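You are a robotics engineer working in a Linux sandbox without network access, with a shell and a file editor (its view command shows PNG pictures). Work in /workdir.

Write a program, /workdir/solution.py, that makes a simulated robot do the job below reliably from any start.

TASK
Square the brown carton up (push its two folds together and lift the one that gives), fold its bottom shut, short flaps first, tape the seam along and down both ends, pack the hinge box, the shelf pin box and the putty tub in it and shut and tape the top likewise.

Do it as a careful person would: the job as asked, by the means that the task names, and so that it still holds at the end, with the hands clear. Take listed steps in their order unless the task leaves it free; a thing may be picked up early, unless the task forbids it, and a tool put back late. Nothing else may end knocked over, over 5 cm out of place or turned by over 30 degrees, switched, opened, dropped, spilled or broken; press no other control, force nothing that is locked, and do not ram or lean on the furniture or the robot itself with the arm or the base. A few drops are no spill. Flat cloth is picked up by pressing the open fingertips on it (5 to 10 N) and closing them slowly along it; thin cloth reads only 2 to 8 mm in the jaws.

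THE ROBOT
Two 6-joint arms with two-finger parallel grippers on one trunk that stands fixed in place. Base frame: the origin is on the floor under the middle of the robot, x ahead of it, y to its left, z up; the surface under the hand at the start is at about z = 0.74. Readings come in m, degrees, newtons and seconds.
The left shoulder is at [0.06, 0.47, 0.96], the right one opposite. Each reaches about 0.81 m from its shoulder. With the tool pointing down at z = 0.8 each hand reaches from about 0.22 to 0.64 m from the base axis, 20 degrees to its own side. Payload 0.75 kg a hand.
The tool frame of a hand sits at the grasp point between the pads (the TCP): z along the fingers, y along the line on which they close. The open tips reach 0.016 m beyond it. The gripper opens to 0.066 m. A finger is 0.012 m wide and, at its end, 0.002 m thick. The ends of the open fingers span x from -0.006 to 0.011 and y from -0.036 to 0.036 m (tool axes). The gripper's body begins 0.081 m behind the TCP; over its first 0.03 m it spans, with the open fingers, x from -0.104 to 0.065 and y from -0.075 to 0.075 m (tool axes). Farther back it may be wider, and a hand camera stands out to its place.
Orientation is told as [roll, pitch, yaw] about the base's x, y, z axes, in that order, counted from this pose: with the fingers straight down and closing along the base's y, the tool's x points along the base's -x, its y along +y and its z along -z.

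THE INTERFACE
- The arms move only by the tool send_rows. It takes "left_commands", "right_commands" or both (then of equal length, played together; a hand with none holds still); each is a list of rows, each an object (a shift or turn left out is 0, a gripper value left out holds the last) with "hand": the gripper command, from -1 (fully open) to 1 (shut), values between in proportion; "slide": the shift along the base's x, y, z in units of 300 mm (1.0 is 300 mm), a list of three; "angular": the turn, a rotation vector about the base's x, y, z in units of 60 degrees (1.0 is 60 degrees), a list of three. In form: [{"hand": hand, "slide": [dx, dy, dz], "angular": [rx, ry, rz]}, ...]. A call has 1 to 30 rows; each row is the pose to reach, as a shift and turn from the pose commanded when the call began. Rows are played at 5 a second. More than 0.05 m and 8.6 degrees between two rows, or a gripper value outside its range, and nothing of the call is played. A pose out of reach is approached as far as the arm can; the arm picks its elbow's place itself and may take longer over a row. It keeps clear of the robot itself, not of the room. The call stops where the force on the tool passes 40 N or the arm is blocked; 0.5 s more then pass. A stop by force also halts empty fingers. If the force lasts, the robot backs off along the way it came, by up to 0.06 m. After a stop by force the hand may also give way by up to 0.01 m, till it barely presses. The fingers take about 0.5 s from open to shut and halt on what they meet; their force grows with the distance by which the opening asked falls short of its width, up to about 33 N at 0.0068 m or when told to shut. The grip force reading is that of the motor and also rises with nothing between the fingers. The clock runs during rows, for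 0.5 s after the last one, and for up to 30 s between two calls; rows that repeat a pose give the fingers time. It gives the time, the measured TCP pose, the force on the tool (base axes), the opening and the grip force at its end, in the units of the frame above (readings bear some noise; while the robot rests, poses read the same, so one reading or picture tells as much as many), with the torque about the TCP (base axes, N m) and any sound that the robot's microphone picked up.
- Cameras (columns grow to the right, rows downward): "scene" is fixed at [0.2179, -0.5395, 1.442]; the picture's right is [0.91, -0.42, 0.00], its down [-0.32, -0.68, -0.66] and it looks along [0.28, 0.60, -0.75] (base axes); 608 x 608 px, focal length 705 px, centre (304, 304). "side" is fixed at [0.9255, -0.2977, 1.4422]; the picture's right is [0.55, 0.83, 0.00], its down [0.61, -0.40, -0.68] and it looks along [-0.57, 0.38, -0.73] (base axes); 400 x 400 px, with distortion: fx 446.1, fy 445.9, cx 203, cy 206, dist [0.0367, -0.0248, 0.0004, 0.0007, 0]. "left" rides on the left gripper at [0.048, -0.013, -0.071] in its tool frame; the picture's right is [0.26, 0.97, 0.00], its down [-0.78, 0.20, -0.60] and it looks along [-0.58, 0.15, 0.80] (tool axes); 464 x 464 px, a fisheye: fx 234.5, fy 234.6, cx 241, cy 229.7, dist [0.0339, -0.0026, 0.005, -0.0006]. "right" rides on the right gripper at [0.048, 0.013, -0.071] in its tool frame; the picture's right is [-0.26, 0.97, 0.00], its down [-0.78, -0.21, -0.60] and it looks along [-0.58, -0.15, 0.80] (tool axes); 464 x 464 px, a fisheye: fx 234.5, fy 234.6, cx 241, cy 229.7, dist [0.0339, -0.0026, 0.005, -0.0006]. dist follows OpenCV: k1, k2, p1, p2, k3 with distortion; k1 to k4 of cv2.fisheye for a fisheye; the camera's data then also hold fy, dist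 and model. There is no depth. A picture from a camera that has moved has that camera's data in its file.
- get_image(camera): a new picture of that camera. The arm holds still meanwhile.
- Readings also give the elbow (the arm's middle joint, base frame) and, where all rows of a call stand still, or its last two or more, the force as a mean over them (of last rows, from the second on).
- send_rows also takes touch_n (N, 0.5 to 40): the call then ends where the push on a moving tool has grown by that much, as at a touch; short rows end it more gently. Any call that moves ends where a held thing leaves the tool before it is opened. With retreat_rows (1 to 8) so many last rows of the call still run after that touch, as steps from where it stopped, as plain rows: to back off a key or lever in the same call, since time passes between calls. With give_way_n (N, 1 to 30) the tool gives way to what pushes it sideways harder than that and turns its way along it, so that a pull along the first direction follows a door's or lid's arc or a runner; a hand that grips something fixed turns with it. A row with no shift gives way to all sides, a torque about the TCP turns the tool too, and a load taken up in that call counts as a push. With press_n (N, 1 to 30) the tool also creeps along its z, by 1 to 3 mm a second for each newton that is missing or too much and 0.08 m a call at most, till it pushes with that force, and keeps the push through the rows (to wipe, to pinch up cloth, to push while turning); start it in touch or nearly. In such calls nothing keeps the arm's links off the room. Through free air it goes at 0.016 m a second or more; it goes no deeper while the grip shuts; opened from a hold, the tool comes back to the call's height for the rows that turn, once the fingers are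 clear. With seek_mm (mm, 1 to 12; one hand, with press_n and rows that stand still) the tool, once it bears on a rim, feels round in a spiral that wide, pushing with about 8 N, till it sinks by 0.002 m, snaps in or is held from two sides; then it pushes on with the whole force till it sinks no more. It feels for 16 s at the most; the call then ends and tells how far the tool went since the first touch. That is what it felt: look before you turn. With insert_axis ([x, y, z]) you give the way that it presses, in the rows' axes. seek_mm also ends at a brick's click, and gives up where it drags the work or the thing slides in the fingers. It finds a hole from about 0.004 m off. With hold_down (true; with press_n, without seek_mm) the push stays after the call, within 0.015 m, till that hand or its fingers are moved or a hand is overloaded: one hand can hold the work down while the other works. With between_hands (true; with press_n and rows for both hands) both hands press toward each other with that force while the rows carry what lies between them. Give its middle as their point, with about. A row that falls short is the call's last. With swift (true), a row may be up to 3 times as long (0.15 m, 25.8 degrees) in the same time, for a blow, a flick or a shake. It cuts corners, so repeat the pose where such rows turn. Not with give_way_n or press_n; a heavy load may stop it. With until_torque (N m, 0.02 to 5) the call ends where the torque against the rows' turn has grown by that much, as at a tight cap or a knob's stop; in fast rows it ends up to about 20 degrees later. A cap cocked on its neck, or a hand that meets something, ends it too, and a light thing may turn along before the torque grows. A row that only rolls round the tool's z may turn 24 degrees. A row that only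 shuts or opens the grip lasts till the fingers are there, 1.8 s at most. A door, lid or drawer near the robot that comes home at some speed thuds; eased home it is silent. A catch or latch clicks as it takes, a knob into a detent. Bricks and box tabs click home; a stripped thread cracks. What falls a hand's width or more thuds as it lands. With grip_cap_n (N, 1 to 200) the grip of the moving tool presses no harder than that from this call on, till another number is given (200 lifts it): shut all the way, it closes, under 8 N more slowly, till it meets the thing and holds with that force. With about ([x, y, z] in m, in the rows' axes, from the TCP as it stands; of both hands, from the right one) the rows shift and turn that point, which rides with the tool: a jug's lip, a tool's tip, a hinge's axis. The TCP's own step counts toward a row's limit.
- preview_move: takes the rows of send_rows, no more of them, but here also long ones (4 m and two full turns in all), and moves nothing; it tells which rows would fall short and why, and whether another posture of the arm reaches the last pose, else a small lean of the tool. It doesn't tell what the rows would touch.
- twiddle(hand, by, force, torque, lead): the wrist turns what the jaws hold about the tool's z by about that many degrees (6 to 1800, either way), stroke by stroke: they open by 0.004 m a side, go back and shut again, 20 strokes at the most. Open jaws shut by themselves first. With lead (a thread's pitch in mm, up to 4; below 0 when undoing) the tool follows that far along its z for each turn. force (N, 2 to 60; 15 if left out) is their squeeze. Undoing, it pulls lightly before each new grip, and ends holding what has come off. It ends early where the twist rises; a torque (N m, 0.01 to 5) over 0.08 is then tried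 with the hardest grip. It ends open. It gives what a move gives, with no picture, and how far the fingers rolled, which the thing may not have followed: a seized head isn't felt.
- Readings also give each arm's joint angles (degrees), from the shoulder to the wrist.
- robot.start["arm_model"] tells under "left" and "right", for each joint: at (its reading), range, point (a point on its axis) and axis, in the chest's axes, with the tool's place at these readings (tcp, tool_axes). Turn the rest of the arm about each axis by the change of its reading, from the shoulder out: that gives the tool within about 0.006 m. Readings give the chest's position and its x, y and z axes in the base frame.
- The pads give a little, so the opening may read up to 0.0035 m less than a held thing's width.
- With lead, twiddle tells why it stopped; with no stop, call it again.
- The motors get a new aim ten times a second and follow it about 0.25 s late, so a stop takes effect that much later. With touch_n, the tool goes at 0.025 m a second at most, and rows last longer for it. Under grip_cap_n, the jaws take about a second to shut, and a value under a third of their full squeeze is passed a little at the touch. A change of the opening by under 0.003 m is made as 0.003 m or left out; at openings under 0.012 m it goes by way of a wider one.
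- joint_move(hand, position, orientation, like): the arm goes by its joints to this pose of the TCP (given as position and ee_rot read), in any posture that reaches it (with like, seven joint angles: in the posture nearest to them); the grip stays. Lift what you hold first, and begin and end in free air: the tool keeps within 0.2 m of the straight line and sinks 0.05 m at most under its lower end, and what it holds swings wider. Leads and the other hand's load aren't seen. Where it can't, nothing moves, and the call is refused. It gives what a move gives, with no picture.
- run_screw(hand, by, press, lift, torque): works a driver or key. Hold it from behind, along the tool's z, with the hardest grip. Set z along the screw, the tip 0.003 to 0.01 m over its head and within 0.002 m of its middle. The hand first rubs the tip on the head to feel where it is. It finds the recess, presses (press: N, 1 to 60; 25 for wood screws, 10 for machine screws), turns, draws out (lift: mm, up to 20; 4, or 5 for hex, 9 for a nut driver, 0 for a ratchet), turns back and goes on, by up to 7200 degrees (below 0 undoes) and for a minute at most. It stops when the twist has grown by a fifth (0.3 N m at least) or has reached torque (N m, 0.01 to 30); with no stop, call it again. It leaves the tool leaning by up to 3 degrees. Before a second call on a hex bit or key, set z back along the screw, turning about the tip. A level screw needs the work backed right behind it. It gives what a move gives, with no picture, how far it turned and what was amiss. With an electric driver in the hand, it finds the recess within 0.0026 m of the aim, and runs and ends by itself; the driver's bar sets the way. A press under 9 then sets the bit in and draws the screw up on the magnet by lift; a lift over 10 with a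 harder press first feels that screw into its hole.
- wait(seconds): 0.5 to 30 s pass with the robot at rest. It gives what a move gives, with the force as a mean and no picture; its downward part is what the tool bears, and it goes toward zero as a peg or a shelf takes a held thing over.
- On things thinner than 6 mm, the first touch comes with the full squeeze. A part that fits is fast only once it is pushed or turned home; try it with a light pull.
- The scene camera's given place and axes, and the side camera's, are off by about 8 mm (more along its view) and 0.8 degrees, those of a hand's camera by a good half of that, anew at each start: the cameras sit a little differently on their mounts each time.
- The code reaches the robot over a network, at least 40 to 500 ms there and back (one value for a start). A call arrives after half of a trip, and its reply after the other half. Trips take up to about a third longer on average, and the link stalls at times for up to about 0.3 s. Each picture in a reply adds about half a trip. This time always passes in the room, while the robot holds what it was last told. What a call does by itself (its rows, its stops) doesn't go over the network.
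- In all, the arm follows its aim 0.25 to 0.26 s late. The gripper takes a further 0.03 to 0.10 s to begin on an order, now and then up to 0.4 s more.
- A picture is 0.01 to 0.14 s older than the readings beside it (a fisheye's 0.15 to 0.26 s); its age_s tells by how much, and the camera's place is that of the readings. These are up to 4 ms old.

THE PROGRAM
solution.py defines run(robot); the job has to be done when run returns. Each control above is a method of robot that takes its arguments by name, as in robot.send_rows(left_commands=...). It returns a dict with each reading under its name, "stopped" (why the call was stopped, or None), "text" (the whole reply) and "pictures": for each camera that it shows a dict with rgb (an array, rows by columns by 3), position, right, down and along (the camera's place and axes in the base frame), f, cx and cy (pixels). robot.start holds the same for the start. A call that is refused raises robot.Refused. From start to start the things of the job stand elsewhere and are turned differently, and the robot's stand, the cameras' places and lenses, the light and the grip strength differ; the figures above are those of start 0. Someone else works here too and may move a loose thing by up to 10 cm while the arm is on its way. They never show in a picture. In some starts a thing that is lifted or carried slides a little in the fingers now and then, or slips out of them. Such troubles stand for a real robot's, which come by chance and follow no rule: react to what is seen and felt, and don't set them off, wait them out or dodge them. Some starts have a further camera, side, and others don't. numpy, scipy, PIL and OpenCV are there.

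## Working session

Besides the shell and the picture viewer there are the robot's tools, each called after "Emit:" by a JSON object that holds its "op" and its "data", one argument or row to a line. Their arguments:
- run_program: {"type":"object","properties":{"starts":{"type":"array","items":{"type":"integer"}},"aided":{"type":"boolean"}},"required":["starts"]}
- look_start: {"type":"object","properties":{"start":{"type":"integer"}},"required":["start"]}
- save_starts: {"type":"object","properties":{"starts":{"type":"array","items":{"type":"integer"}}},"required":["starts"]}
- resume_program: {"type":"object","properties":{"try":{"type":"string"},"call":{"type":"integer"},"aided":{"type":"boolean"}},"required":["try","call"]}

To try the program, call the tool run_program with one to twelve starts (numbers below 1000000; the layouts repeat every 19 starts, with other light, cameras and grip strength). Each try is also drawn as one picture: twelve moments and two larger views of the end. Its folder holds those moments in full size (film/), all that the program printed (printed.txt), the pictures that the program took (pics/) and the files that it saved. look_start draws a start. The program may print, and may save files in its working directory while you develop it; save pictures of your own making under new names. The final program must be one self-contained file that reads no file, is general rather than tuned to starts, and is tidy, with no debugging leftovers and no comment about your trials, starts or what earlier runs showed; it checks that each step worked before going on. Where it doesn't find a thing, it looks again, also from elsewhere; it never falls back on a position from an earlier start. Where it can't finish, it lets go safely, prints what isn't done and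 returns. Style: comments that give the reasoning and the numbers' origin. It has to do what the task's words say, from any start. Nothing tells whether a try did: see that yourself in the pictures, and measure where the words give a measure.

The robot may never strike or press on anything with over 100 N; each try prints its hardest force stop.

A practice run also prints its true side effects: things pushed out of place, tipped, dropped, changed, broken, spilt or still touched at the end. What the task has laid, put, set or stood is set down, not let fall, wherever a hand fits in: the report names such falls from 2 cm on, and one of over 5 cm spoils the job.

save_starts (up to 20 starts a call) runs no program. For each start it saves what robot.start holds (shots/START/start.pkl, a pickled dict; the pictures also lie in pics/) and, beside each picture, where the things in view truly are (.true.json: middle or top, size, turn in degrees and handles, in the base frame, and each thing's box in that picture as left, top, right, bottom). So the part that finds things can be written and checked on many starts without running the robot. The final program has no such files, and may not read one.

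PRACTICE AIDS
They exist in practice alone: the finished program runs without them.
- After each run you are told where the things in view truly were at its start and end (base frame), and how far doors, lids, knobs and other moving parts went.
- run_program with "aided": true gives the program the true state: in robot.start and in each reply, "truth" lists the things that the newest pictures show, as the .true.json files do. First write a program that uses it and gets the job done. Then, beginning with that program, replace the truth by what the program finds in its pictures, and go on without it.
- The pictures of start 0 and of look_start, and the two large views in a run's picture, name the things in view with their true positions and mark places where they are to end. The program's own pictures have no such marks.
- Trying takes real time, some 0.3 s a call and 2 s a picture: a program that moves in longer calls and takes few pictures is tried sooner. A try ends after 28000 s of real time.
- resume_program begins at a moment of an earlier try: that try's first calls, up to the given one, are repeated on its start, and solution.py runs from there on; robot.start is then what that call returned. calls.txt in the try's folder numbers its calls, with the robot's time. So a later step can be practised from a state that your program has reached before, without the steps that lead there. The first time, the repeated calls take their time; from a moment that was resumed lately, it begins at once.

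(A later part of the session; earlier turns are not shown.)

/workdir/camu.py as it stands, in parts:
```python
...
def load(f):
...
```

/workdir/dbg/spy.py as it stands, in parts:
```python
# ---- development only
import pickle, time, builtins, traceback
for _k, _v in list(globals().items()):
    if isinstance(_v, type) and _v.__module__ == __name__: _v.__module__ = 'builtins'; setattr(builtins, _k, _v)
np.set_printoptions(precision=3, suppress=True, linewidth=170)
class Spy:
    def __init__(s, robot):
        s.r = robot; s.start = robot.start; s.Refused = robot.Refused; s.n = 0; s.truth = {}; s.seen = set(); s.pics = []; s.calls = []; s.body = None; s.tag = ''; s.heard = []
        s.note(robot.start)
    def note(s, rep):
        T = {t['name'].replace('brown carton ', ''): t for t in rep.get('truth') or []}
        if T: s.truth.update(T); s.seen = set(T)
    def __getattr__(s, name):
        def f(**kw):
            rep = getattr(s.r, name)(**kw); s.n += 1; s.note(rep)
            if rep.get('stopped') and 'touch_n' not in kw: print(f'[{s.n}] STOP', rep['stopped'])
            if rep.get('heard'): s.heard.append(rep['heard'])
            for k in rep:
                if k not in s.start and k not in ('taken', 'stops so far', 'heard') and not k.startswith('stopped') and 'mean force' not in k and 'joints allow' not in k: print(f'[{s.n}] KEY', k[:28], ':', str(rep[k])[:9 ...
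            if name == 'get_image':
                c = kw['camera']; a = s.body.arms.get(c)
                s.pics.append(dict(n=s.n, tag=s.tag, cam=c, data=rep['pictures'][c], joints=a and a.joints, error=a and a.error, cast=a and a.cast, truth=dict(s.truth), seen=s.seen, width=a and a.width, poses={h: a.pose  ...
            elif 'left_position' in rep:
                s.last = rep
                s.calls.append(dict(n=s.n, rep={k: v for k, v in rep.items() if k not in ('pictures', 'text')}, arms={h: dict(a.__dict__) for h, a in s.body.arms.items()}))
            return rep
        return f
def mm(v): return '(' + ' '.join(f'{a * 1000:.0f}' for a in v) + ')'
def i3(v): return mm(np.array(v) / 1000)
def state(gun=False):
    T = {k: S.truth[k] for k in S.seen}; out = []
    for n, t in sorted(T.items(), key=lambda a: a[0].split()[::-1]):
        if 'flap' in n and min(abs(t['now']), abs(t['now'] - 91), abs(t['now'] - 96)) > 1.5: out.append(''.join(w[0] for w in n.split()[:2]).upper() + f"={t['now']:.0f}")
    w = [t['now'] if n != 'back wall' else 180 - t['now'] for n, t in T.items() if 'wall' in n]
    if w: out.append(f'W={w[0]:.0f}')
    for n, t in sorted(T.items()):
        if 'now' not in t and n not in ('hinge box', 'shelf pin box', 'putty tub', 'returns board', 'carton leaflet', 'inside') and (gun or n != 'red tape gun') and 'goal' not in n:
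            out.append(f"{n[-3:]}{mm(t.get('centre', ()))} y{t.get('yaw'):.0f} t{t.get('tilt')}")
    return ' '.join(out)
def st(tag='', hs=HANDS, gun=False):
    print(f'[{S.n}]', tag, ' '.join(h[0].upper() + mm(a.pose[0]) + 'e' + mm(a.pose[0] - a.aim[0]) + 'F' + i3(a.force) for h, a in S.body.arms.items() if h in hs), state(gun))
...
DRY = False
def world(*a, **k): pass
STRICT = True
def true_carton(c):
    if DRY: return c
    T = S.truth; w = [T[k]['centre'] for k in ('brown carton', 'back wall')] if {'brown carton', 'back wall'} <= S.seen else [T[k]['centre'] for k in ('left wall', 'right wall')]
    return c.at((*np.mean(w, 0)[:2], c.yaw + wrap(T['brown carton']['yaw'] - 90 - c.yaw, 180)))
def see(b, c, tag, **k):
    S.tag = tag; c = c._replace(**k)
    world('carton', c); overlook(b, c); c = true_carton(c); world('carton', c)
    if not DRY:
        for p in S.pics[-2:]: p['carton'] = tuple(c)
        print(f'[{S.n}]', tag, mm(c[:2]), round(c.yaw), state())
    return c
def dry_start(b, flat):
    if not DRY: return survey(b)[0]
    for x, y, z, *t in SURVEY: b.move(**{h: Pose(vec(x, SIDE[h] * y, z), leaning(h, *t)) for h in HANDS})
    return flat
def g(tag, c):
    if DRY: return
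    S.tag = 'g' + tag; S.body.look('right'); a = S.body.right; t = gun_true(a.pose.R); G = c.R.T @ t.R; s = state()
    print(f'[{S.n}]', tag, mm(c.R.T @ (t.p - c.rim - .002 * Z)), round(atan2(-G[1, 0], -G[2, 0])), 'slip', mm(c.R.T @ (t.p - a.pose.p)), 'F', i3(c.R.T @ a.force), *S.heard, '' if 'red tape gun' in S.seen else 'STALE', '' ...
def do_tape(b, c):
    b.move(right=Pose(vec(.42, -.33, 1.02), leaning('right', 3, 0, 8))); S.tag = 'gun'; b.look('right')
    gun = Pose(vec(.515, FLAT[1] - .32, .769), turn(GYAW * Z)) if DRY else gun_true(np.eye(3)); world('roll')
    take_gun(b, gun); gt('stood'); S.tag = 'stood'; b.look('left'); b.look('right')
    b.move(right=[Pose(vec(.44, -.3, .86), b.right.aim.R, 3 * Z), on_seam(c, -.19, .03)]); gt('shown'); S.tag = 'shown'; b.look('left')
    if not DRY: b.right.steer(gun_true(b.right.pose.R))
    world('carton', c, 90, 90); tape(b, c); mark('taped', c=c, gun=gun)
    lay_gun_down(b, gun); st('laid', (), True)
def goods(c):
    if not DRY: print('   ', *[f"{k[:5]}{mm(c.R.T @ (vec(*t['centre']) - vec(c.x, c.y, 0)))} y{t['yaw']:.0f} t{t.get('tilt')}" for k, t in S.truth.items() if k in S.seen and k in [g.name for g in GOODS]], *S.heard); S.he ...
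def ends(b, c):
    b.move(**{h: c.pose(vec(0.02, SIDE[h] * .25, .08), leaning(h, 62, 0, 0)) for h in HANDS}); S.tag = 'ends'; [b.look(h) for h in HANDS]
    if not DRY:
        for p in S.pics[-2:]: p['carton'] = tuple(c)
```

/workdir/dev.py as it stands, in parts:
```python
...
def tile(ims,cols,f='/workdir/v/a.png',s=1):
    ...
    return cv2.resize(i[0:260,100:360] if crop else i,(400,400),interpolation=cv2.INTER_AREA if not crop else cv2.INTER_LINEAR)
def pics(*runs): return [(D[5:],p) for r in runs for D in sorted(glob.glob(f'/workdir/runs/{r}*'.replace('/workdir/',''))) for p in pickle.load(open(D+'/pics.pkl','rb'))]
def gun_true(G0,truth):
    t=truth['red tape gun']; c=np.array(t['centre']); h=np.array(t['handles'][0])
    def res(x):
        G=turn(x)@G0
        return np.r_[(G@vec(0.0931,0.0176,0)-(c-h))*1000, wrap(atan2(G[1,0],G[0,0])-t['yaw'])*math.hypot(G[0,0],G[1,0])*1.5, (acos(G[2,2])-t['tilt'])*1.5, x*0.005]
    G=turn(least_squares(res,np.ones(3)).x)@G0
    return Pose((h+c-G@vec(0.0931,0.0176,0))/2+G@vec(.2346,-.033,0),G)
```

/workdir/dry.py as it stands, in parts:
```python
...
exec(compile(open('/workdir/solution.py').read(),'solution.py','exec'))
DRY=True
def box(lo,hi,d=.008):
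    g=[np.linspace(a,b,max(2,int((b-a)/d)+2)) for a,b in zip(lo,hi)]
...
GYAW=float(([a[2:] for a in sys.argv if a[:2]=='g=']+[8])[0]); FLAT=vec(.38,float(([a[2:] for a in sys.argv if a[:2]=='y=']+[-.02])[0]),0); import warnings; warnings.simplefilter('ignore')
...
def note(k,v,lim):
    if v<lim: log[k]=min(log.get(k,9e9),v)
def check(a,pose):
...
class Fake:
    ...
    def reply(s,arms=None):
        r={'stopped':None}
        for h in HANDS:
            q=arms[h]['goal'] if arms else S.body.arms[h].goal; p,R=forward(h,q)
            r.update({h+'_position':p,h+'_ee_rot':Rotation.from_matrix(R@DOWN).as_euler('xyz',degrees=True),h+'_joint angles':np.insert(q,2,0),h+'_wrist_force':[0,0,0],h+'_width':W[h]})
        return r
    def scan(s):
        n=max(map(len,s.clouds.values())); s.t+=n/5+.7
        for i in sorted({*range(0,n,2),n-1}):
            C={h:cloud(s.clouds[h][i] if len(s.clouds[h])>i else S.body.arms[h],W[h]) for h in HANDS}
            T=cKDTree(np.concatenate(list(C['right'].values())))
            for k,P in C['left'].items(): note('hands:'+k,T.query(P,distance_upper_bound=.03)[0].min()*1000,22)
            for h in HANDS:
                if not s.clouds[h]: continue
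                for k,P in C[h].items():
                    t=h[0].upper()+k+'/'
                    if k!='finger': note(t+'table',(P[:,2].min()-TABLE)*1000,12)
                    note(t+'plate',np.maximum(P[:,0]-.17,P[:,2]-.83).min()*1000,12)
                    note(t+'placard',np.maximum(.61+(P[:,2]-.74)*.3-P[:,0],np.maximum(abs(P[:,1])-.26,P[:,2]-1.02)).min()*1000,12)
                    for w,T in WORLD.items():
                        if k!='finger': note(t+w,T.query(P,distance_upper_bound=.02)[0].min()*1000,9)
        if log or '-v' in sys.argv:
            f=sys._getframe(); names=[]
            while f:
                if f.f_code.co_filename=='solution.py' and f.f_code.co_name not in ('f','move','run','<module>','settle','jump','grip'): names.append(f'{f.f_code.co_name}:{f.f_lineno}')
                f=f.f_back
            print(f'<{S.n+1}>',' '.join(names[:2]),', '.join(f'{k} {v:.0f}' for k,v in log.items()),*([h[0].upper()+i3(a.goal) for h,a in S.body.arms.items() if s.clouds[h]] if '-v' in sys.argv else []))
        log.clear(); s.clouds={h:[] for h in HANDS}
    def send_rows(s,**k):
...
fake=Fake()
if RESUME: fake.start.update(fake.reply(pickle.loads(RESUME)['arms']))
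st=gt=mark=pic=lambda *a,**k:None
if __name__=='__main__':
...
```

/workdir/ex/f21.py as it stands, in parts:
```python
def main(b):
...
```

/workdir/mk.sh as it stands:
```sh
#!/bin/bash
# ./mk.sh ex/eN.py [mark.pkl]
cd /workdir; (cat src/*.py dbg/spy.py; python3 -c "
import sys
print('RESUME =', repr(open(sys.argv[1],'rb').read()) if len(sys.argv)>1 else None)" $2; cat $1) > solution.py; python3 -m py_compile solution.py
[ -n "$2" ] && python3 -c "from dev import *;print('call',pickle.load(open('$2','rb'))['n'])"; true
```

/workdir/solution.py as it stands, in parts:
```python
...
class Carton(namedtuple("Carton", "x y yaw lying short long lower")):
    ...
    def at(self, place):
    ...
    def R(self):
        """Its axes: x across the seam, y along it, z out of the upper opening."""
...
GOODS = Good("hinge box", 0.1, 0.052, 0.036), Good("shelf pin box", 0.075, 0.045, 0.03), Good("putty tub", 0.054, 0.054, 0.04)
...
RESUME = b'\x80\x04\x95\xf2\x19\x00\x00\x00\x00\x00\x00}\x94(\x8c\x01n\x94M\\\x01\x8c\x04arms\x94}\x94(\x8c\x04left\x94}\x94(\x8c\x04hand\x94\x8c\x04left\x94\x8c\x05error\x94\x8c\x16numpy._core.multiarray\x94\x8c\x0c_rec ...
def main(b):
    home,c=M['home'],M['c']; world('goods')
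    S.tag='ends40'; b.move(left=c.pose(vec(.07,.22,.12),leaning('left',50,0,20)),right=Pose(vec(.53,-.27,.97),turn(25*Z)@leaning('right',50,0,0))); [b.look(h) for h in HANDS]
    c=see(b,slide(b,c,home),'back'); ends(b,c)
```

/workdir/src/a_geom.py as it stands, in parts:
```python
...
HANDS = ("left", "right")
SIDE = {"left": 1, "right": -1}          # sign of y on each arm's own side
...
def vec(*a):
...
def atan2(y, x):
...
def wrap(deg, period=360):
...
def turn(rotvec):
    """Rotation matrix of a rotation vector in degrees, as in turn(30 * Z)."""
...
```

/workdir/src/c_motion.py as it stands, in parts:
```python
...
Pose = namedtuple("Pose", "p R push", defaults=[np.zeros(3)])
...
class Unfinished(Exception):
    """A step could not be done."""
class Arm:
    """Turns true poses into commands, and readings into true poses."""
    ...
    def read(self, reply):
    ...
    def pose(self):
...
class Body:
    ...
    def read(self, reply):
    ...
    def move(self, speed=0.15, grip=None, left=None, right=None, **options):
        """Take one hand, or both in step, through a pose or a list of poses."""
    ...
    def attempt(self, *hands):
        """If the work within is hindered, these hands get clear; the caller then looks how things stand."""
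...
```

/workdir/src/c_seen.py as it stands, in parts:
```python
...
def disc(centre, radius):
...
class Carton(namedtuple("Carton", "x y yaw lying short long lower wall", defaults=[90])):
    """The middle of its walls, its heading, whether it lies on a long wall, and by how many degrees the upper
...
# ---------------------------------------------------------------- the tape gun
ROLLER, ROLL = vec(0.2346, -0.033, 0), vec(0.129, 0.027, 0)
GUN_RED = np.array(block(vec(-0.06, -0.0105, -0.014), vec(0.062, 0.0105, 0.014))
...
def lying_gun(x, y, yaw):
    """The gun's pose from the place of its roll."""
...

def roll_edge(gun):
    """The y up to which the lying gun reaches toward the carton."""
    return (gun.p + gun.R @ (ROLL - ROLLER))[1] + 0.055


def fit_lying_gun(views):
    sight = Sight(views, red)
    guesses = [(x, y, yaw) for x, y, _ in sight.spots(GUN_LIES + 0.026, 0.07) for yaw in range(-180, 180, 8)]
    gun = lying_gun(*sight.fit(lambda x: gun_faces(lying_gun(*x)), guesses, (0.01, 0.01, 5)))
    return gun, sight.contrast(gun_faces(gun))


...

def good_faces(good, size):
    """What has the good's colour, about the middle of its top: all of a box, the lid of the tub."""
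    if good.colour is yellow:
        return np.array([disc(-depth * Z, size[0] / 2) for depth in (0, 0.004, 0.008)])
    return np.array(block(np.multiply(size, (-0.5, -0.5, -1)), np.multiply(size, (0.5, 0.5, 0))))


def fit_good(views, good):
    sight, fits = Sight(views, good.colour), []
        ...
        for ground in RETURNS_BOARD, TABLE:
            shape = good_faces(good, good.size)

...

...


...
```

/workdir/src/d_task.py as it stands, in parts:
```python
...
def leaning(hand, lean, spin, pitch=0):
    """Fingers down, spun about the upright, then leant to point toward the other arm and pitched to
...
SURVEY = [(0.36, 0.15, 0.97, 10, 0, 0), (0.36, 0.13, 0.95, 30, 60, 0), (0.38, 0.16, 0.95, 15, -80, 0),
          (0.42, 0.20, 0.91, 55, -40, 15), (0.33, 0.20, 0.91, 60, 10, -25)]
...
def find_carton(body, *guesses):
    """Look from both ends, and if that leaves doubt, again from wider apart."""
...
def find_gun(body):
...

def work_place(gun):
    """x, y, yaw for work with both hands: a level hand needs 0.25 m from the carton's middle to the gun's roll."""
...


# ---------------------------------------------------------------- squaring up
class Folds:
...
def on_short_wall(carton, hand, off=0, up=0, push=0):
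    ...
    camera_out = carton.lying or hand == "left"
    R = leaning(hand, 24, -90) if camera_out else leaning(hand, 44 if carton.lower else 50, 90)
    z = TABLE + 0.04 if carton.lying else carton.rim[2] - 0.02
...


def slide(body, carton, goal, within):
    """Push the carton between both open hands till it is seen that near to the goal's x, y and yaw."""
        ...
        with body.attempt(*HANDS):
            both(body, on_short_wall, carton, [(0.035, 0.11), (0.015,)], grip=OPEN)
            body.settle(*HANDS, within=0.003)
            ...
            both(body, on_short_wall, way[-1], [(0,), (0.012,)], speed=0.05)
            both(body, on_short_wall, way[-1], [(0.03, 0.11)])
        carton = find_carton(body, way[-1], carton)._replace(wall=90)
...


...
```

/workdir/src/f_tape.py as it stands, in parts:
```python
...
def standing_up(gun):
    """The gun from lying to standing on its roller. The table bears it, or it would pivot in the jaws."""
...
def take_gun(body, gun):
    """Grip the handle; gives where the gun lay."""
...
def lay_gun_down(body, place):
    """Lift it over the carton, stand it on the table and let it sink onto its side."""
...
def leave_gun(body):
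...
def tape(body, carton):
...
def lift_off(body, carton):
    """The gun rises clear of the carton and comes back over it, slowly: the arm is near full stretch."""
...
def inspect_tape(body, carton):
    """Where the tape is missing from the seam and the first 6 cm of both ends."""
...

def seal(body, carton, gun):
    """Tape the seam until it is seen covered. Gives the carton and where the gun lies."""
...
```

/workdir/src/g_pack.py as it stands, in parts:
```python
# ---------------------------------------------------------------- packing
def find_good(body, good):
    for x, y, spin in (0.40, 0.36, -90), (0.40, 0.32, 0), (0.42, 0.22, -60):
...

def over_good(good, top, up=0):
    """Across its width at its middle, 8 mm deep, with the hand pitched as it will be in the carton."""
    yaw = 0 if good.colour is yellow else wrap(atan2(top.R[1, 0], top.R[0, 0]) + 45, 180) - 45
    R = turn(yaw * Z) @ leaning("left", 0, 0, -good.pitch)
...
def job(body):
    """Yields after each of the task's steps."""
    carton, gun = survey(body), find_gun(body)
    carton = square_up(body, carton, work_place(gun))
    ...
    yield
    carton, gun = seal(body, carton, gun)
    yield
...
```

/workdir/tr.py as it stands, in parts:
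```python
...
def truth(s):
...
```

```bash
cd /workdir && cp dbg/spy.py src_old/spy.txt && python3 - <<'E'
old=open('dbg/spy.py').read()
gt=old[old.index('def gun_true'):old.index('def gt(')]
open('dbg/spy.py','w').write('''# ---- development only
import pickle, sys, builtins, traceback
for _k, _v in list(globals().items()):
    if isinstance(_v, type) and _v.__module__ == __name__: _v.__module__ = 'builtins'; setattr(builtins, _k, _v)
np.set_printoptions(precision=3, suppress=True, linewidth=170)
LOG = []; DRY = False
def log(*a): LOG.append(f'[{S.n}] ' + ' '.join(map(str, a))); DRY and builtins.print(LOG[-1])
def print(*a): log('PRINT', *a)
def where(k=1):
    f = sys._getframe(); out = []
    while f:
        if f.f_globals is globals() and f.f_code.co_name not in ('f', 'w', 'move', 'call', 'where', 'note', 'both', 'look', '<genexpr>', 'roll', '<lambda>') and f.f_code.co_name[0] != '_': out.append(f'{f.f_code.co_name}:{f.f_lineno - f.f_code.co_firstlineno}')
        f = f.f_back
    return '<'.join(out[:k])
class Spy:
    def __init__(s, robot):
        s.r = robot; s.start = robot.start; s.Refused = robot.Refused; s.n = 0; s.truth = {}; s.seen = set(); s.pics = []; s.calls = []; s.body = None; s.heard = []; s.rest = {}
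    def note(s, rep):
        T = {t['name'].replace('brown carton ', ''): t for t in rep.get('truth') or []}
        if T: s.truth.update(T); s.seen = set(T)
        for k, h in (('red tape gun', 'right'), ('returns board', ''), *((g.name, 'left') for g in GOODS)):
            if k in T:
                c = vec(*T[k]['centre']); held = h and .015 < rep.get(h + '_width', s.body.arms[h].width if s.body else 1) < .056 and np.linalg.norm(c - s.body.arms[h].reading[0]) < .25
                boxed = h == 'left' and 'inside' in s.truth and np.linalg.norm((c - s.truth['brown carton']['centre'])[:2]) < .15
                if k in s.rest and np.linalg.norm(c - s.rest[k]) > .004 and not held and not boxed: log('MOVED', k, mm(s.rest[k]), mm(c), 't', T[k].get('tilt'), where(2))
                if k not in s.rest or np.linalg.norm(c - s.rest[k]) > .004: s.rest[k] = c
    def __getattr__(s, name):
        def f(**kw):
            try: rep = getattr(s.r, name)(**kw)
            except s.Refused as e: log('REFUSED', where(2), e); raise
            s.n += 1; s.note(rep)
            if rep.get('stopped'): log('STOP', where(2), rep['stopped'][:100])
            if rep.get('heard'): s.heard.append(rep['heard'])
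            for k in rep:
                if k not in s.start and k not in ('taken', 'stops so far', 'heard') and not k.startswith('stopped') and 'mean force' not in k and 'joints allow' not in k: log('KEY', where(2), k[:28], ':', str(rep[k])[:90])
            if name == 'get_image':
                c = kw['camera']; a = s.body.arms.get(c)
                s.pics.append(dict(n=s.n, tag=where(2), cam=c, data={k: v for k, v in rep['pictures'][c].items() if k != 'rgb'}, joints=a and a.joints, error=a and a.error, cast=a and a.cast, truth=dict(s.truth), seen=s.seen, poses={h: a.pose for h, a in s.body.arms.items()}))
            elif 'left_position' in rep:
                s.calls.append(dict(n=s.n, where=where(2), rep={k: v for k, v in rep.items() if k not in ('pictures', 'text')}, arms={h: dict(a.__dict__) for h, a in s.body.arms.items()}))
            return rep
        return f
def mm(v): return '(' + ' '.join(f'{a * 1000:.0f}' for a in v) + ')'
def i3(v): return mm(np.array(v) / 1000)
def state():
    T = {k: S.truth[k] for k in S.seen}; out = []
    for n, t in sorted(T.items(), key=lambda a: a[0].split()[::-1]):
        if 'flap' in n and min(abs(t['now']), abs(t['now'] - 91)) > 1.5: out.append(''.join(w[0] for w in n.split()[:2]).upper() + f"={t['now']:.0f}")
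    w = [t['now'] if n != 'back wall' else 180 - t['now'] for n, t in T.items() if 'wall' in n]
    if w and abs(w[0] - 90) > 1.5: out.append(f'W={w[0]:.0f}')
    h = S.heard; S.heard = []
    return ' '.join(out + h)
def st(tag='', hs=HANDS):
    log(tag, ' '.join(h[0].upper() + mm(a.pose[0]) + 'e' + mm(a.pose[0] - a.aim[0]) + 'F' + i3(a.force) for h, a in S.body.arms.items() if h in hs), state())
def mark(name, **more):
    if not DRY: pickle.dump(dict(n=S.n, arms={h: dict(a.__dict__) for h, a in S.body.arms.items()}, truth=S.truth, **more), open(f'mark_{name}.pkl', 'wb'))
'''+gt+'''def true_carton(c):
    T = S.truth; w = [T[k]['centre'] for k in ('brown carton', 'back wall')] if {'brown carton', 'back wall'} <= S.seen else [T[k]['centre'] for k in ('left wall', 'right wall')]
    if c.wall < 80 and 'left wall' in T: w = [T[k]['pivot'] for k in ('front top flap', 'front bottom flap')]
    return c.at((*np.mean(w, 0)[:2], c.yaw + wrap(T.get('brown carton', T.get('inside'))['yaw'] - 90 - c.yaw, 180)))
def after(name):
    def deco(hook):
        fn = globals()[name]
        def w(*a, **k):
            out = fn(*a, **k)
            try: DRY or hook(out, *a)
            except Exception as e: S.truth and log('hook', name, repr(e))
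            return out
        globals()[name] = w
    return deco
def _carton(c):
    return f'{mm(c[:2])} {c.yaw:.0f} {"lying" if c.lying else ""} s{c.short} l{c.long} w{c.wall:.0f}' + (' err' + i3(np.subtract(c[:3], true_carton(c)[:3]) * (1000, 1000, 1)) if S.truth else '')
@after('survey')
def _(c, b): log('flat', _carton(c), *[i3(a.error[:6]) for a in b.arms.values()])
@after('fit_carton')
def _(out, views, guesses): S.pics[-1]['guesses'] = [tuple(g) for g in guesses]; mark(S.n, c=out[0]); log(where(2).split('<')[1], _carton(out[0]), f'q{out[1]:.2f}', state())
@after('fit_lying_gun')
def _(out, views): g = out[0]; log(where(), mm(g.p[:2]), round(atan2(g.R[1, 0], g.R[0, 0])), f'q{out[1]:.2f}', 'err' + mm(g.p - gun_true(g.R).p) if S.truth else '')
@after('fit_held_gun')
def _(out, v, g0, tips): g = out[0]; log(where(2), 'moved', mm(g.R.T @ (g.p - g0.p)), f'q{out[1]:.2f}', 'err' + mm(g.R.T @ (g.p - gun_true(g.R).p)) if S.truth else '')
@after('fit_good')
def _(out, views, g): log(where(), g.name, mm(out[0].p), f'q{out[1]:.2f}', 'err' + mm(out[0].p - S.truth[g.name]['centre'] - g.size[2] / 2 * Z) if S.truth else '')
@after('bare_spots')
def _(out, views, c): S.pics[-1]['carton'] = tuple(c); log('BARE', out)
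def _goods(c): return ' '.join(f"{k[:5]}{mm(c.R.T @ (vec(*t['centre']) - vec(c.x, c.y, 0)))}t{t.get('tilt')}" for k, t in S.truth.items() if k in S.seen and k in [g.name for g in GOODS] and abs(t['centre'][1] - c.y) < .15)
@after('lies_inside')
def _(out, views, c, g): log('inside', out, _goods(c))
@after('roll')
def _(out, b, c, *stn):
    a = b.right; t = gun_true(a.pose.R) if S.truth else a.pose; G = c.R.T @ t.R
    if S.truth: c = true_carton(c)
    log('  roll', mm(stn[-1][:2]), mm(c.R.T @ (t.p - c.rim - .002 * Z)), round(atan2(-G[1, 0], -G[2, 0])), 'slip', mm(c.R.T @ (t.p - a.pose.p)), 'F', i3(c.R.T @ a.force), state())
_contrast = Sight.contrast
def _c(s, *a):
    q = _contrast(s, *a)
    if where().split(':')[0] in ('reach_folds', 'tape', 'survey'): log('  check', where(), f'{q:.2f}')
    return q
Sight.contrast = _c
_init = Body.__init__
def _i(b, robot): _init(b, robot); S.body = b
Body.__init__ = _i
_run = run
def run(robot):
    global S, M
    S = Spy(robot); S.note(robot.start)
    try:
        if 'main' in globals():
            b = Body(S)
            if RESUME:
                M = pickle.loads(RESUME); S.n = M['n']; S.truth = {**M['truth'], **S.truth}; b.unsure = set()
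                for h in HANDS: b.arms[h].__dict__.update(M['arms'][h])
                b.read(robot.start)
            main(b)
        else: _run(S)
    except Exception as e: log('EXC', repr(e), [f'{f.name}:{f.lineno}' for f in traceback.extract_tb(e.__traceback__)][1:])
    finally:
        if not DRY:
            pickle.dump(S.pics, open('pics.pkl', 'wb')); pickle.dump(S.calls, open('calls.pkl', 'wb')); open('log.txt', 'w').write('\\n'.join(LOG) + '\\n'); builtins.print(LOG[-1])
''')
s=open('dry.py').read()
a=s.index("st=gt=mark=pic")
s=s[:a]+'''def arg(k,d): return float(([a[len(k)+1:] for a in sys.argv if a.startswith(k+'=')]+[d])[0])
def survey(b):
    for x,y,z,*t in SURVEY: b.move(**{h: Pose(vec(x, SIDE[h] * y, z), leaning(h, *t)) for h in HANDS})
    return Carton(arg('x',.38),FLAT[1]-.075,arg('yaw',0),True,0,0,0,2)
Body.look=lambda b,*h:[None]*len(h)
class Sight:
    def __init__(s,*a): pass
    def contrast(s,*a): return 1
def fit_carton(v,g):
    c=g[0]; k=where(2).split('<')[1].split(':')[0]; world('carton')
    if not c.lying and (c.yaw>30 or c.lower and not c.short): world('carton',c,*((90,90) if c.yaw>30 else ()))
    return c,1
fit_lying_gun=lambda v:(lying_gun(arg('gx',.43),FLAT[1]-arg('gap',.213)-.055,GYAW),1)
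fit_held_gun=lambda v,g,t:(g,1); bare_spots=lambda *a:[]; lies_inside=lambda *a:True
def fit_good(v,g): fake.held=g.size[1]; return Pose(vec(arg('px',.43)-.085*GOODS.index(g),arg('py',.38),.752+g.size[2]),turn(arg('pyaw',90)*Z)),1
holds_gun=lambda b:W['right']<.03
if __name__=='__main__':
    run(fake); print('time',round(fake.t),'calls',S.n)
'''
s=s.replace("DRY=True\n","DRY=True; print=builtins.print; _cf=Arm.command_for\n").replace("log={}","lg={}").replace("log[k]=min(log.get","lg[k]=min(lg.get").replace("if log or","if lg or").replace("in log.items","in lg.items").replace("log.clear","lg.clear").replace("log.pop","lg.pop")
s=s.replace("h+'_width':W[h]}","h+'_width':max(W[h],getattr(s,'held',0)*(h=='left'))}")
a=s.index("            f=sys._getframe(); names"); z=s.index("            print(f'<")
s=s[:a]+s[z:].replace("' '.join(names[:2])","where(4).split('<',2)[2]")
s=s.replace("if k!='finger': note(t+w,","if k!='finger' and not (k=='gun' and (w=='roll' or 'tape' in where(3))): note(t+w,")
open('dry.py','w').write(s)
s=open('dev.py').read()
a=s.index('def pics('); z=s.index('def gun_true')
s=s[:a]+'''def pics(*runs):
    out=[]
    for D in [D for r in runs for D in sorted(glob.glob(f'runs/{r}'+'*'*('_' not in r)))]:
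        P=pickle.load(open(D+'/pics.pkl','rb')); F=sorted([f for f in glob.glob(D+'/pics/*.png') if '/000_' not in f],key=lambda f:int(f.split('/')[-1].split('_')[0]))
        for i,p in enumerate(P):
            if 'rgb' not in p['data']: assert len(F)==len(P),(len(F),len(P)); p['data']['rgb']=cv2.imread(F[i])[...,::-1]
            out.append((D[5:],p))
    return out
'''+s[z:]
open('dev.py','w').write(s)
E
cat > hp.py <<'E'
"""python3 hp.py RUN[_startN] tagpart[/cam] | n | lo-hi ... [F] -> v/a.png of upper-middle crops (F=full)"""
from dev import *
full='F' in sys.argv; ims=[]
for D,p in pics(sys.argv[1]):
    for a in sys.argv[2:]:
        t,_,c=a.partition('/'); r=t.split('-')
        if (int(r[0])<=p['n']<=int(r[-1]) if r[0].isdigit() else t in p['tag']) and p['cam'].startswith(c):
            i=np.asarray(p['data']['rgb'])[...,::-1]; ims.append((i if full else i[0:260,100:360],f"{D[9:]} {p['n']} {p['tag'][:14]} {p['cam'][0]}"))
s=400 if len(ims)<=8 else 266 if len(ims)<=24 else 200
tile([cv2.putText(cv2.resize(i,(s,s),interpolation=cv2.INTER_AREA),t,(3,14),0,.45,(0,255,255)) for i,t in ims],min(1600//s,len(ims)))
E
touch ex/none.py; ./mk.sh ex/none.py; python3 dry.py y=.03
```

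```text
<19> push_open:13<square_up:4 Rbracket/roll 1
<21> push_open:16<square_up:4 Rbracket/roll 2
Done: square the carton up
<32> tip_over:14<job:5 Lrail/goods 2, Lcam/goods 2, Lwrist/goods 7, Rrail/roll 6, Rwrist/roll 3
<33> tip_over:16<job:5 Lrail/goods 4, Lcam/goods 1, Lwrist/goods 7, Rwrist/roll 3
<34> tip_over:17<job:5 Lcam/goods 3
<54> crease_long_flaps:3<fold_shut:12 hands:rail 18, hands:finger 18
<56> crease_long_flaps:5<fold_shut:12 hands:rail 18
Done: fold the bottom shut
<62> slide:12<seal:5 R elbow 25
<63> overlook:1<find_carton:3 R elbow 36
<66> take_gun:4<seal:7 R lim5 5
<67> take_gun:9<seal:7 R lim5 5
<68> grip:1<take_gun:11 R lim5 7
<69> seal:9<job:8 R lim5 7, R lim6 8, Rgun/table 2
<70> seal:9<job:8 Rgun/table 6
<92> lift_off:6<seal:11 Rgun/carton 2
<98> lay_gun_down:11<seal:12 Rgun/table 6
<99> lay_gun_down:11<seal:12 R lim6 8, R lim5 7, Rgun/table 2
<100> grip:1<leave_gun:2 R lim5 7
<101> leave_gun:4<seal:13 R lim5 5
Done: tape the bottom
<105> slide:7<tip_over:8 R elbow 23
<118> tip_over:14<job:11 Lrail/goods 3, Lcam/goods 2, Lwrist/goods 6, Rrail/roll 6, Rwrist/roll 4
<119> tip_over:16<job:11 Lrail/goods 4, Lcam/goods 0, Lwrist/goods 6, Rwrist/roll 4
<120> tip_over:17<job:11 Lcam/goods 1
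<121> tip_over:18<job:11 Lcam/goods 7
<122> tip_over:19<job:11 Lcam/goods 0
<132> set_down:2<pack:6 Lcam/carton 1, Lbracket/carton 2
<133> grip:1<set_down:3 Lbracket/carton 2, Lcam/carton 1
<134> set_down:4<pack:6 Lbracket/carton 2, Lcam/carton 1
Done: pack the hinge box
<144> set_down:2<pack:6 Lcam/carton 1, Lbracket/carton 2
<145> grip:1<set_down:3 Lbracket/carton 2, Lcam/carton 5
<146> set_down:4<pack:6 Lbracket/carton 2, Lcam/carton 1
Done: pack the shelf pin box
<155> put_in:13<pack:5 L -step -23
<156> set_down:2<pack:6 Lcam/carton 0, Lbracket/carton 2
<157> grip:1<set_down:3 Lbracket/carton 2, Lcam/carton 7
<158> set_down:4<pack:6 Lbracket/carton 2, Lcam/carton 1
Done: pack the putty tub
<162> crease_short_flaps:3<fold_shut:12 Lcam/carton 0, Rcam/carton 0, Lrail/carton 5, Rrail/carton 5
<176> crease_long_flaps:3<fold_shut:12 hands:rail 18, hands:finger 18
<178> crease_long_flaps:5<fold_shut:12 hands:rail 18
Done: fold the top shut
<188> take_gun:4<seal:7 R lim5 5
<189> take_gun:9<seal:7 R lim5 5
<190> grip:1<take_gun:11 R lim5 7
<191> seal:9<job:17 R lim5 7, R lim6 8, Rgun/table 2
<192> seal:9<job:17 Rgun/table 6
<211> tape_down_last_end:5<tape:14 Rrail/plate 9
<214> lift_off:6<seal:11 Rgun/carton 2
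<220> lay_gun_down:11<seal:12 Rgun/table 6
<221> lay_gun_down:11<seal:12 R lim6 8, R lim5 7, Rgun/table 2
<222> grip:1<leave_gun:2 R lim5 7
<223> leave_gun:4<seal:13 R lim5 5
Done: tape the top
time 645 calls 226
```

```bash
cd /workdir && python3 - <<'E'
s=open('src/d_task.py').read(); g=open('src/g_pack.py').read()
a=g.index('def find_good'); z=g.index('def over_good'); fg=g[a:z]; g=g[:a]+g[z:]
a=s.index('def work_place'); z=s.index('# ---------------------------------------------------------------- squaring up')
s=s[:a]+fg+'''class Bench:
    """The free stretch of table between the tape gun and the goods."""

    def __init__(self, body):
        self.gun = find_gun(body)
        tops = {good: find_good(body, good) for good in GOODS}
        self.left_edge = min(top.p[1] + (good_faces(good) @ top.R[1]).min() for good, top in tops.items())

    @property
    def right_edge(self):
        return (self.gun.p + self.gun.R @ (ROLL - ROLLER))[1] + ROLL_RADIUS

    @property
    def middle(self):
        """The carton's x, y, yaw for work with both hands; a level hand needs 0.25 m from there."""
        y = min(self.right_edge + 0.27, (self.right_edge + self.left_edge) / 2)
        return vec(0.37, np.clip(y, -0.04, 0.09), 0)

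    @property
    def for_taping(self):
        """Turned by 40 degrees, the whole seam is within the right arm's reach."""
        return vec(0.388, np.clip(self.right_edge + 0.172, -0.035, 0.01), 40)


'''+s[z:]
s=s.replace("44 if carton.lower else 50","45").replace("[(0.035, 0.11), (0.015,)]","[(0.035, 0.06), (0.015,)]").replace("[(0.03, 0.11)]","[(0.03, 0.06)]")
open('src/d_task.py','w').write(s)
g=g.replace("carton, gun = survey(body), find_gun(body)","carton, bench = survey(body), Bench(body)").replace("work_place(gun)","bench.middle").replace("carton, gun = seal(body, carton, gun)","carton = seal(body, carton, bench)").replace("seal(body, carton, gun)","seal(body, carton, bench)").replace("yaw = 0 if good.colour","yaw = -70 if good.colour")
open('src/g_pack.py','w').write(g)
s=open('src/c_seen.py').read()
a=s.index('def roll_edge'); z=s.index('def fit_lying_gun'); s=s[:a]+s[z:]
s=s.replace("ROLLER, ROLL = vec(0.2346, -0.033, 0), vec(0.129, 0.027, 0)","ROLLER, ROLL, ROLL_RADIUS = vec(0.2346, -0.033, 0), vec(0.129, 0.027, 0), 0.055")
s=s.replace("def good_faces(good, size):","def good_faces(good):").replace("disc(-depth * Z, size[0] / 2)","disc(-depth * Z, good.size[0] / 2)").replace("np.multiply(size,","np.multiply(good.size,").replace("good_faces(good, good.size)","good_faces(good)")
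open('src/c_seen.py','w').write(s)
s=open('src/f_tape.py').read()
a=s.index('def seal(')
s=s[:a]+'''def seal(body, carton, bench):
    """Tape the seam until it is seen covered."""
    for _ in range(4):
        carton, gun = slide(body, carton, bench.for_taping, (0.015, 0.015, 4)), find_gun(body)
        with body.attempt():
            gun = take_gun(body, gun)
            if np.linalg.norm(gun.p - bench.gun.p) > 0.04:      # else it is only as it was laid back
                bench.gun = gun
            body.move(0.08, right=standing_up(gun))
            tape(body, carton)
        lift_off(body, carton)
        lay_gun_down(body, bench.gun)
        leave_gun(body)
        carton = find_carton(body, carton._replace(short=90, long=90), carton)
        if carton.long > 65 and not inspect_tape(body, carton):
            return carton._replace(short=90, long=90)
    raise Unfinished("the tape does not cover the whole seam")


'''
open('src/f_tape.py','w').write(s)
E
./mk.sh ex/none.py; python3 dry.py y=.03 | grep -v -e take_gun -e set_down -e _gun -e Done -e 'seal:' ; echo; python3 dry.py y=-.07 gap=.25 py=.3 px=.55 g=20 | grep -v -e set_down -e Done
```

```text
<23> push_open:13<square_up:4 Rbracket/roll 1
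<25> push_open:16<square_up:4 Rbracket/roll 1
<36> tip_over:14<job:5 Lrail/goods 4, Lcam/goods 1, Lwrist/goods 7, Rrail/roll 3, Rcam/roll 8, Rwrist/roll 3
<37> tip_over:16<job:5 Lrail/goods 4, Lcam/goods 1, Lwrist/goods 7, Rrail/roll 8, Rwrist/roll 2
<38> tip_over:17<job:5 Lcam/goods 4
<58> crease_long_flaps:3<fold_shut:12 hands:rail 18, hands:finger 18
<60> crease_long_flaps:5<fold_shut:12 hands:rail 18
<109> slide:7<tip_over:8 R elbow 38
<122> tip_over:14<job:11 Lrail/goods 5, Lcam/goods 1, Lwrist/goods 7, Rrail/roll 3, Rcam/roll 8, Rwrist/roll 4
<123> tip_over:16<job:11 Lrail/goods 4, Lcam/goods 1, Lwrist/goods 6, Rrail/roll 8, Rwrist/roll 4
<124> tip_over:17<job:11 Lcam/goods 2
<125> tip_over:18<job:11 Lcam/goods 7
<126> tip_over:19<job:11 Lcam/goods 2
<166> crease_short_flaps:3<fold_shut:12 Lcam/carton 0, Rcam/carton 0, Lrail/carton 5, Rrail/carton 5
<180> crease_long_flaps:3<fold_shut:12 hands:rail 18, hands:finger 18
<182> crease_long_flaps:5<fold_shut:12 hands:rail 18
<215> tape_down_last_end:5<tape:14 Rrail/plate 9
time 651 calls 230

<23> push_open:13<square_up:4 Rbracket/roll 2
<25> push_open:16<square_up:4 Rbracket/roll 2
<36> tip_over:14<job:5 Lrail/goods 5, Lcam/goods 2, Lwrist/goods 8, Rrail/roll 4, Rcam/roll 2, Rwrist/roll 2
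<37> tip_over:16<job:5 Lrail/goods 6, Lcam/goods 6, Lwrist/goods 7, Rrail/roll 2, Rcam/roll 1, Rwrist/roll 1
<38> tip_over:17<job:5 Rcam/roll 5
<58> crease_long_flaps:3<fold_shut:12 hands:rail 18, hands:finger 18
<60> crease_long_flaps:5<fold_shut:12 hands:rail 18
<70> take_gun:4<seal:5 R lim5 5
<71> take_gun:9<seal:5 R lim5 5
<72> grip:1<take_gun:11 R lim5 7
<73> seal:8<job:8 R lim5 4, R lim6 5, Rgun/table 2
<74> seal:8<job:8 Rgun/table 6
<96> lift_off:6<seal:10 Rgun/carton 2
<102> lay_gun_down:11<seal:11 R lim6 7, Rgun/table 6
<103> lay_gun_down:11<seal:11 R lim6 5, R lim5 4, Rgun/table 2
<104> grip:1<leave_gun:2 R lim5 7
<105> leave_gun:4<seal:12 R lim5 5
<115> tip_over:14<job:11 Rcam/roll 8
<122> tip_over:14<job:11 Lrail/goods 5, Lcam/goods 1, Lwrist/goods 7, Rrail/roll 4, Rcam/roll 1, Rwrist/roll 4
<123> tip_over:16<job:11 Lrail/goods 6, Lcam/goods 5, Lwrist/goods 6, Rrail/roll 3, Rcam/roll 2, Rwrist/roll 3
<124> tip_over:17<job:11 Rrail/roll 9, Rcam/roll 5
<125> tip_over:18<job:11 Rcam/roll 5
<126> tip_over:19<job:11 Rcam/roll 2, Lcam/goods 2
<135> put_in:13<pack:5 L elbow 23
<136> settle:8<put_in:14 L elbow 23
<137> settle:8<put_in:14 L elbow 23
<138> settle:8<put_in:14 L elbow 23
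<139> settle:8<put_in:14 L elbow 23
<143> grip:1<pack:14 L elbow 23
<144> overlook:1<find_carton:3 L elbow 27
<151> put_in:13<pack:5 L elbow 23
<155> grip:1<pack:14 L elbow 23
<163> put_in:13<pack:5 L elbow 23
<164> settle:8<put_in:14 L elbow 23
<165> settle:8<put_in:14 L elbow 23
<166> settle:8<put_in:14 L elbow 23
<167> settle:8<put_in:14 L elbow 23
<171> grip:1<pack:14 L elbow 23
<172> overlook:1<find_carton:3 L elbow 38
<174> crease_short_flaps:3<fold_shut:12 Lcam/carton 0, Rcam/carton 0, Lrail/carton 5, Rrail/carton 5
<188> crease_long_flaps:3<fold_shut:12 hands:rail 18, hands:finger 18
<190> crease_long_flaps:5<fold_shut:12 hands:rail 18
<200> take_gun:4<seal:5 R lim5 5
<201> take_gun:9<seal:5 R lim5 5
<202> grip:1<take_gun:11 R lim5 7
<203> seal:8<job:17 R lim5 4, R lim6 5, Rgun/table 2
<204> seal:8<job:17 Rgun/table 6
<222> tape_down_last_end:4<tape:14 Rrail/plate 11, Rwrist/plate 12
<223> tape_down_last_end:5<tape:14 Rrail/plate -1, Rwrist/plate -1
<224> tape_down_last_end:6<tape:14 Rrail/plate 10, Rwrist/plate 8
<226> lift_off:6<seal:10 Rgun/carton 2
<232> lay_gun_down:11<seal:11 R lim6 7, Rgun/table 6
<233> lay_gun_down:11<seal:11 R lim6 5, R lim5 4, Rgun/table 2
<234> grip:1<leave_gun:2 R lim5 7
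<235> leave_gun:4<seal:12 R lim5 5
time 660 calls 238
```

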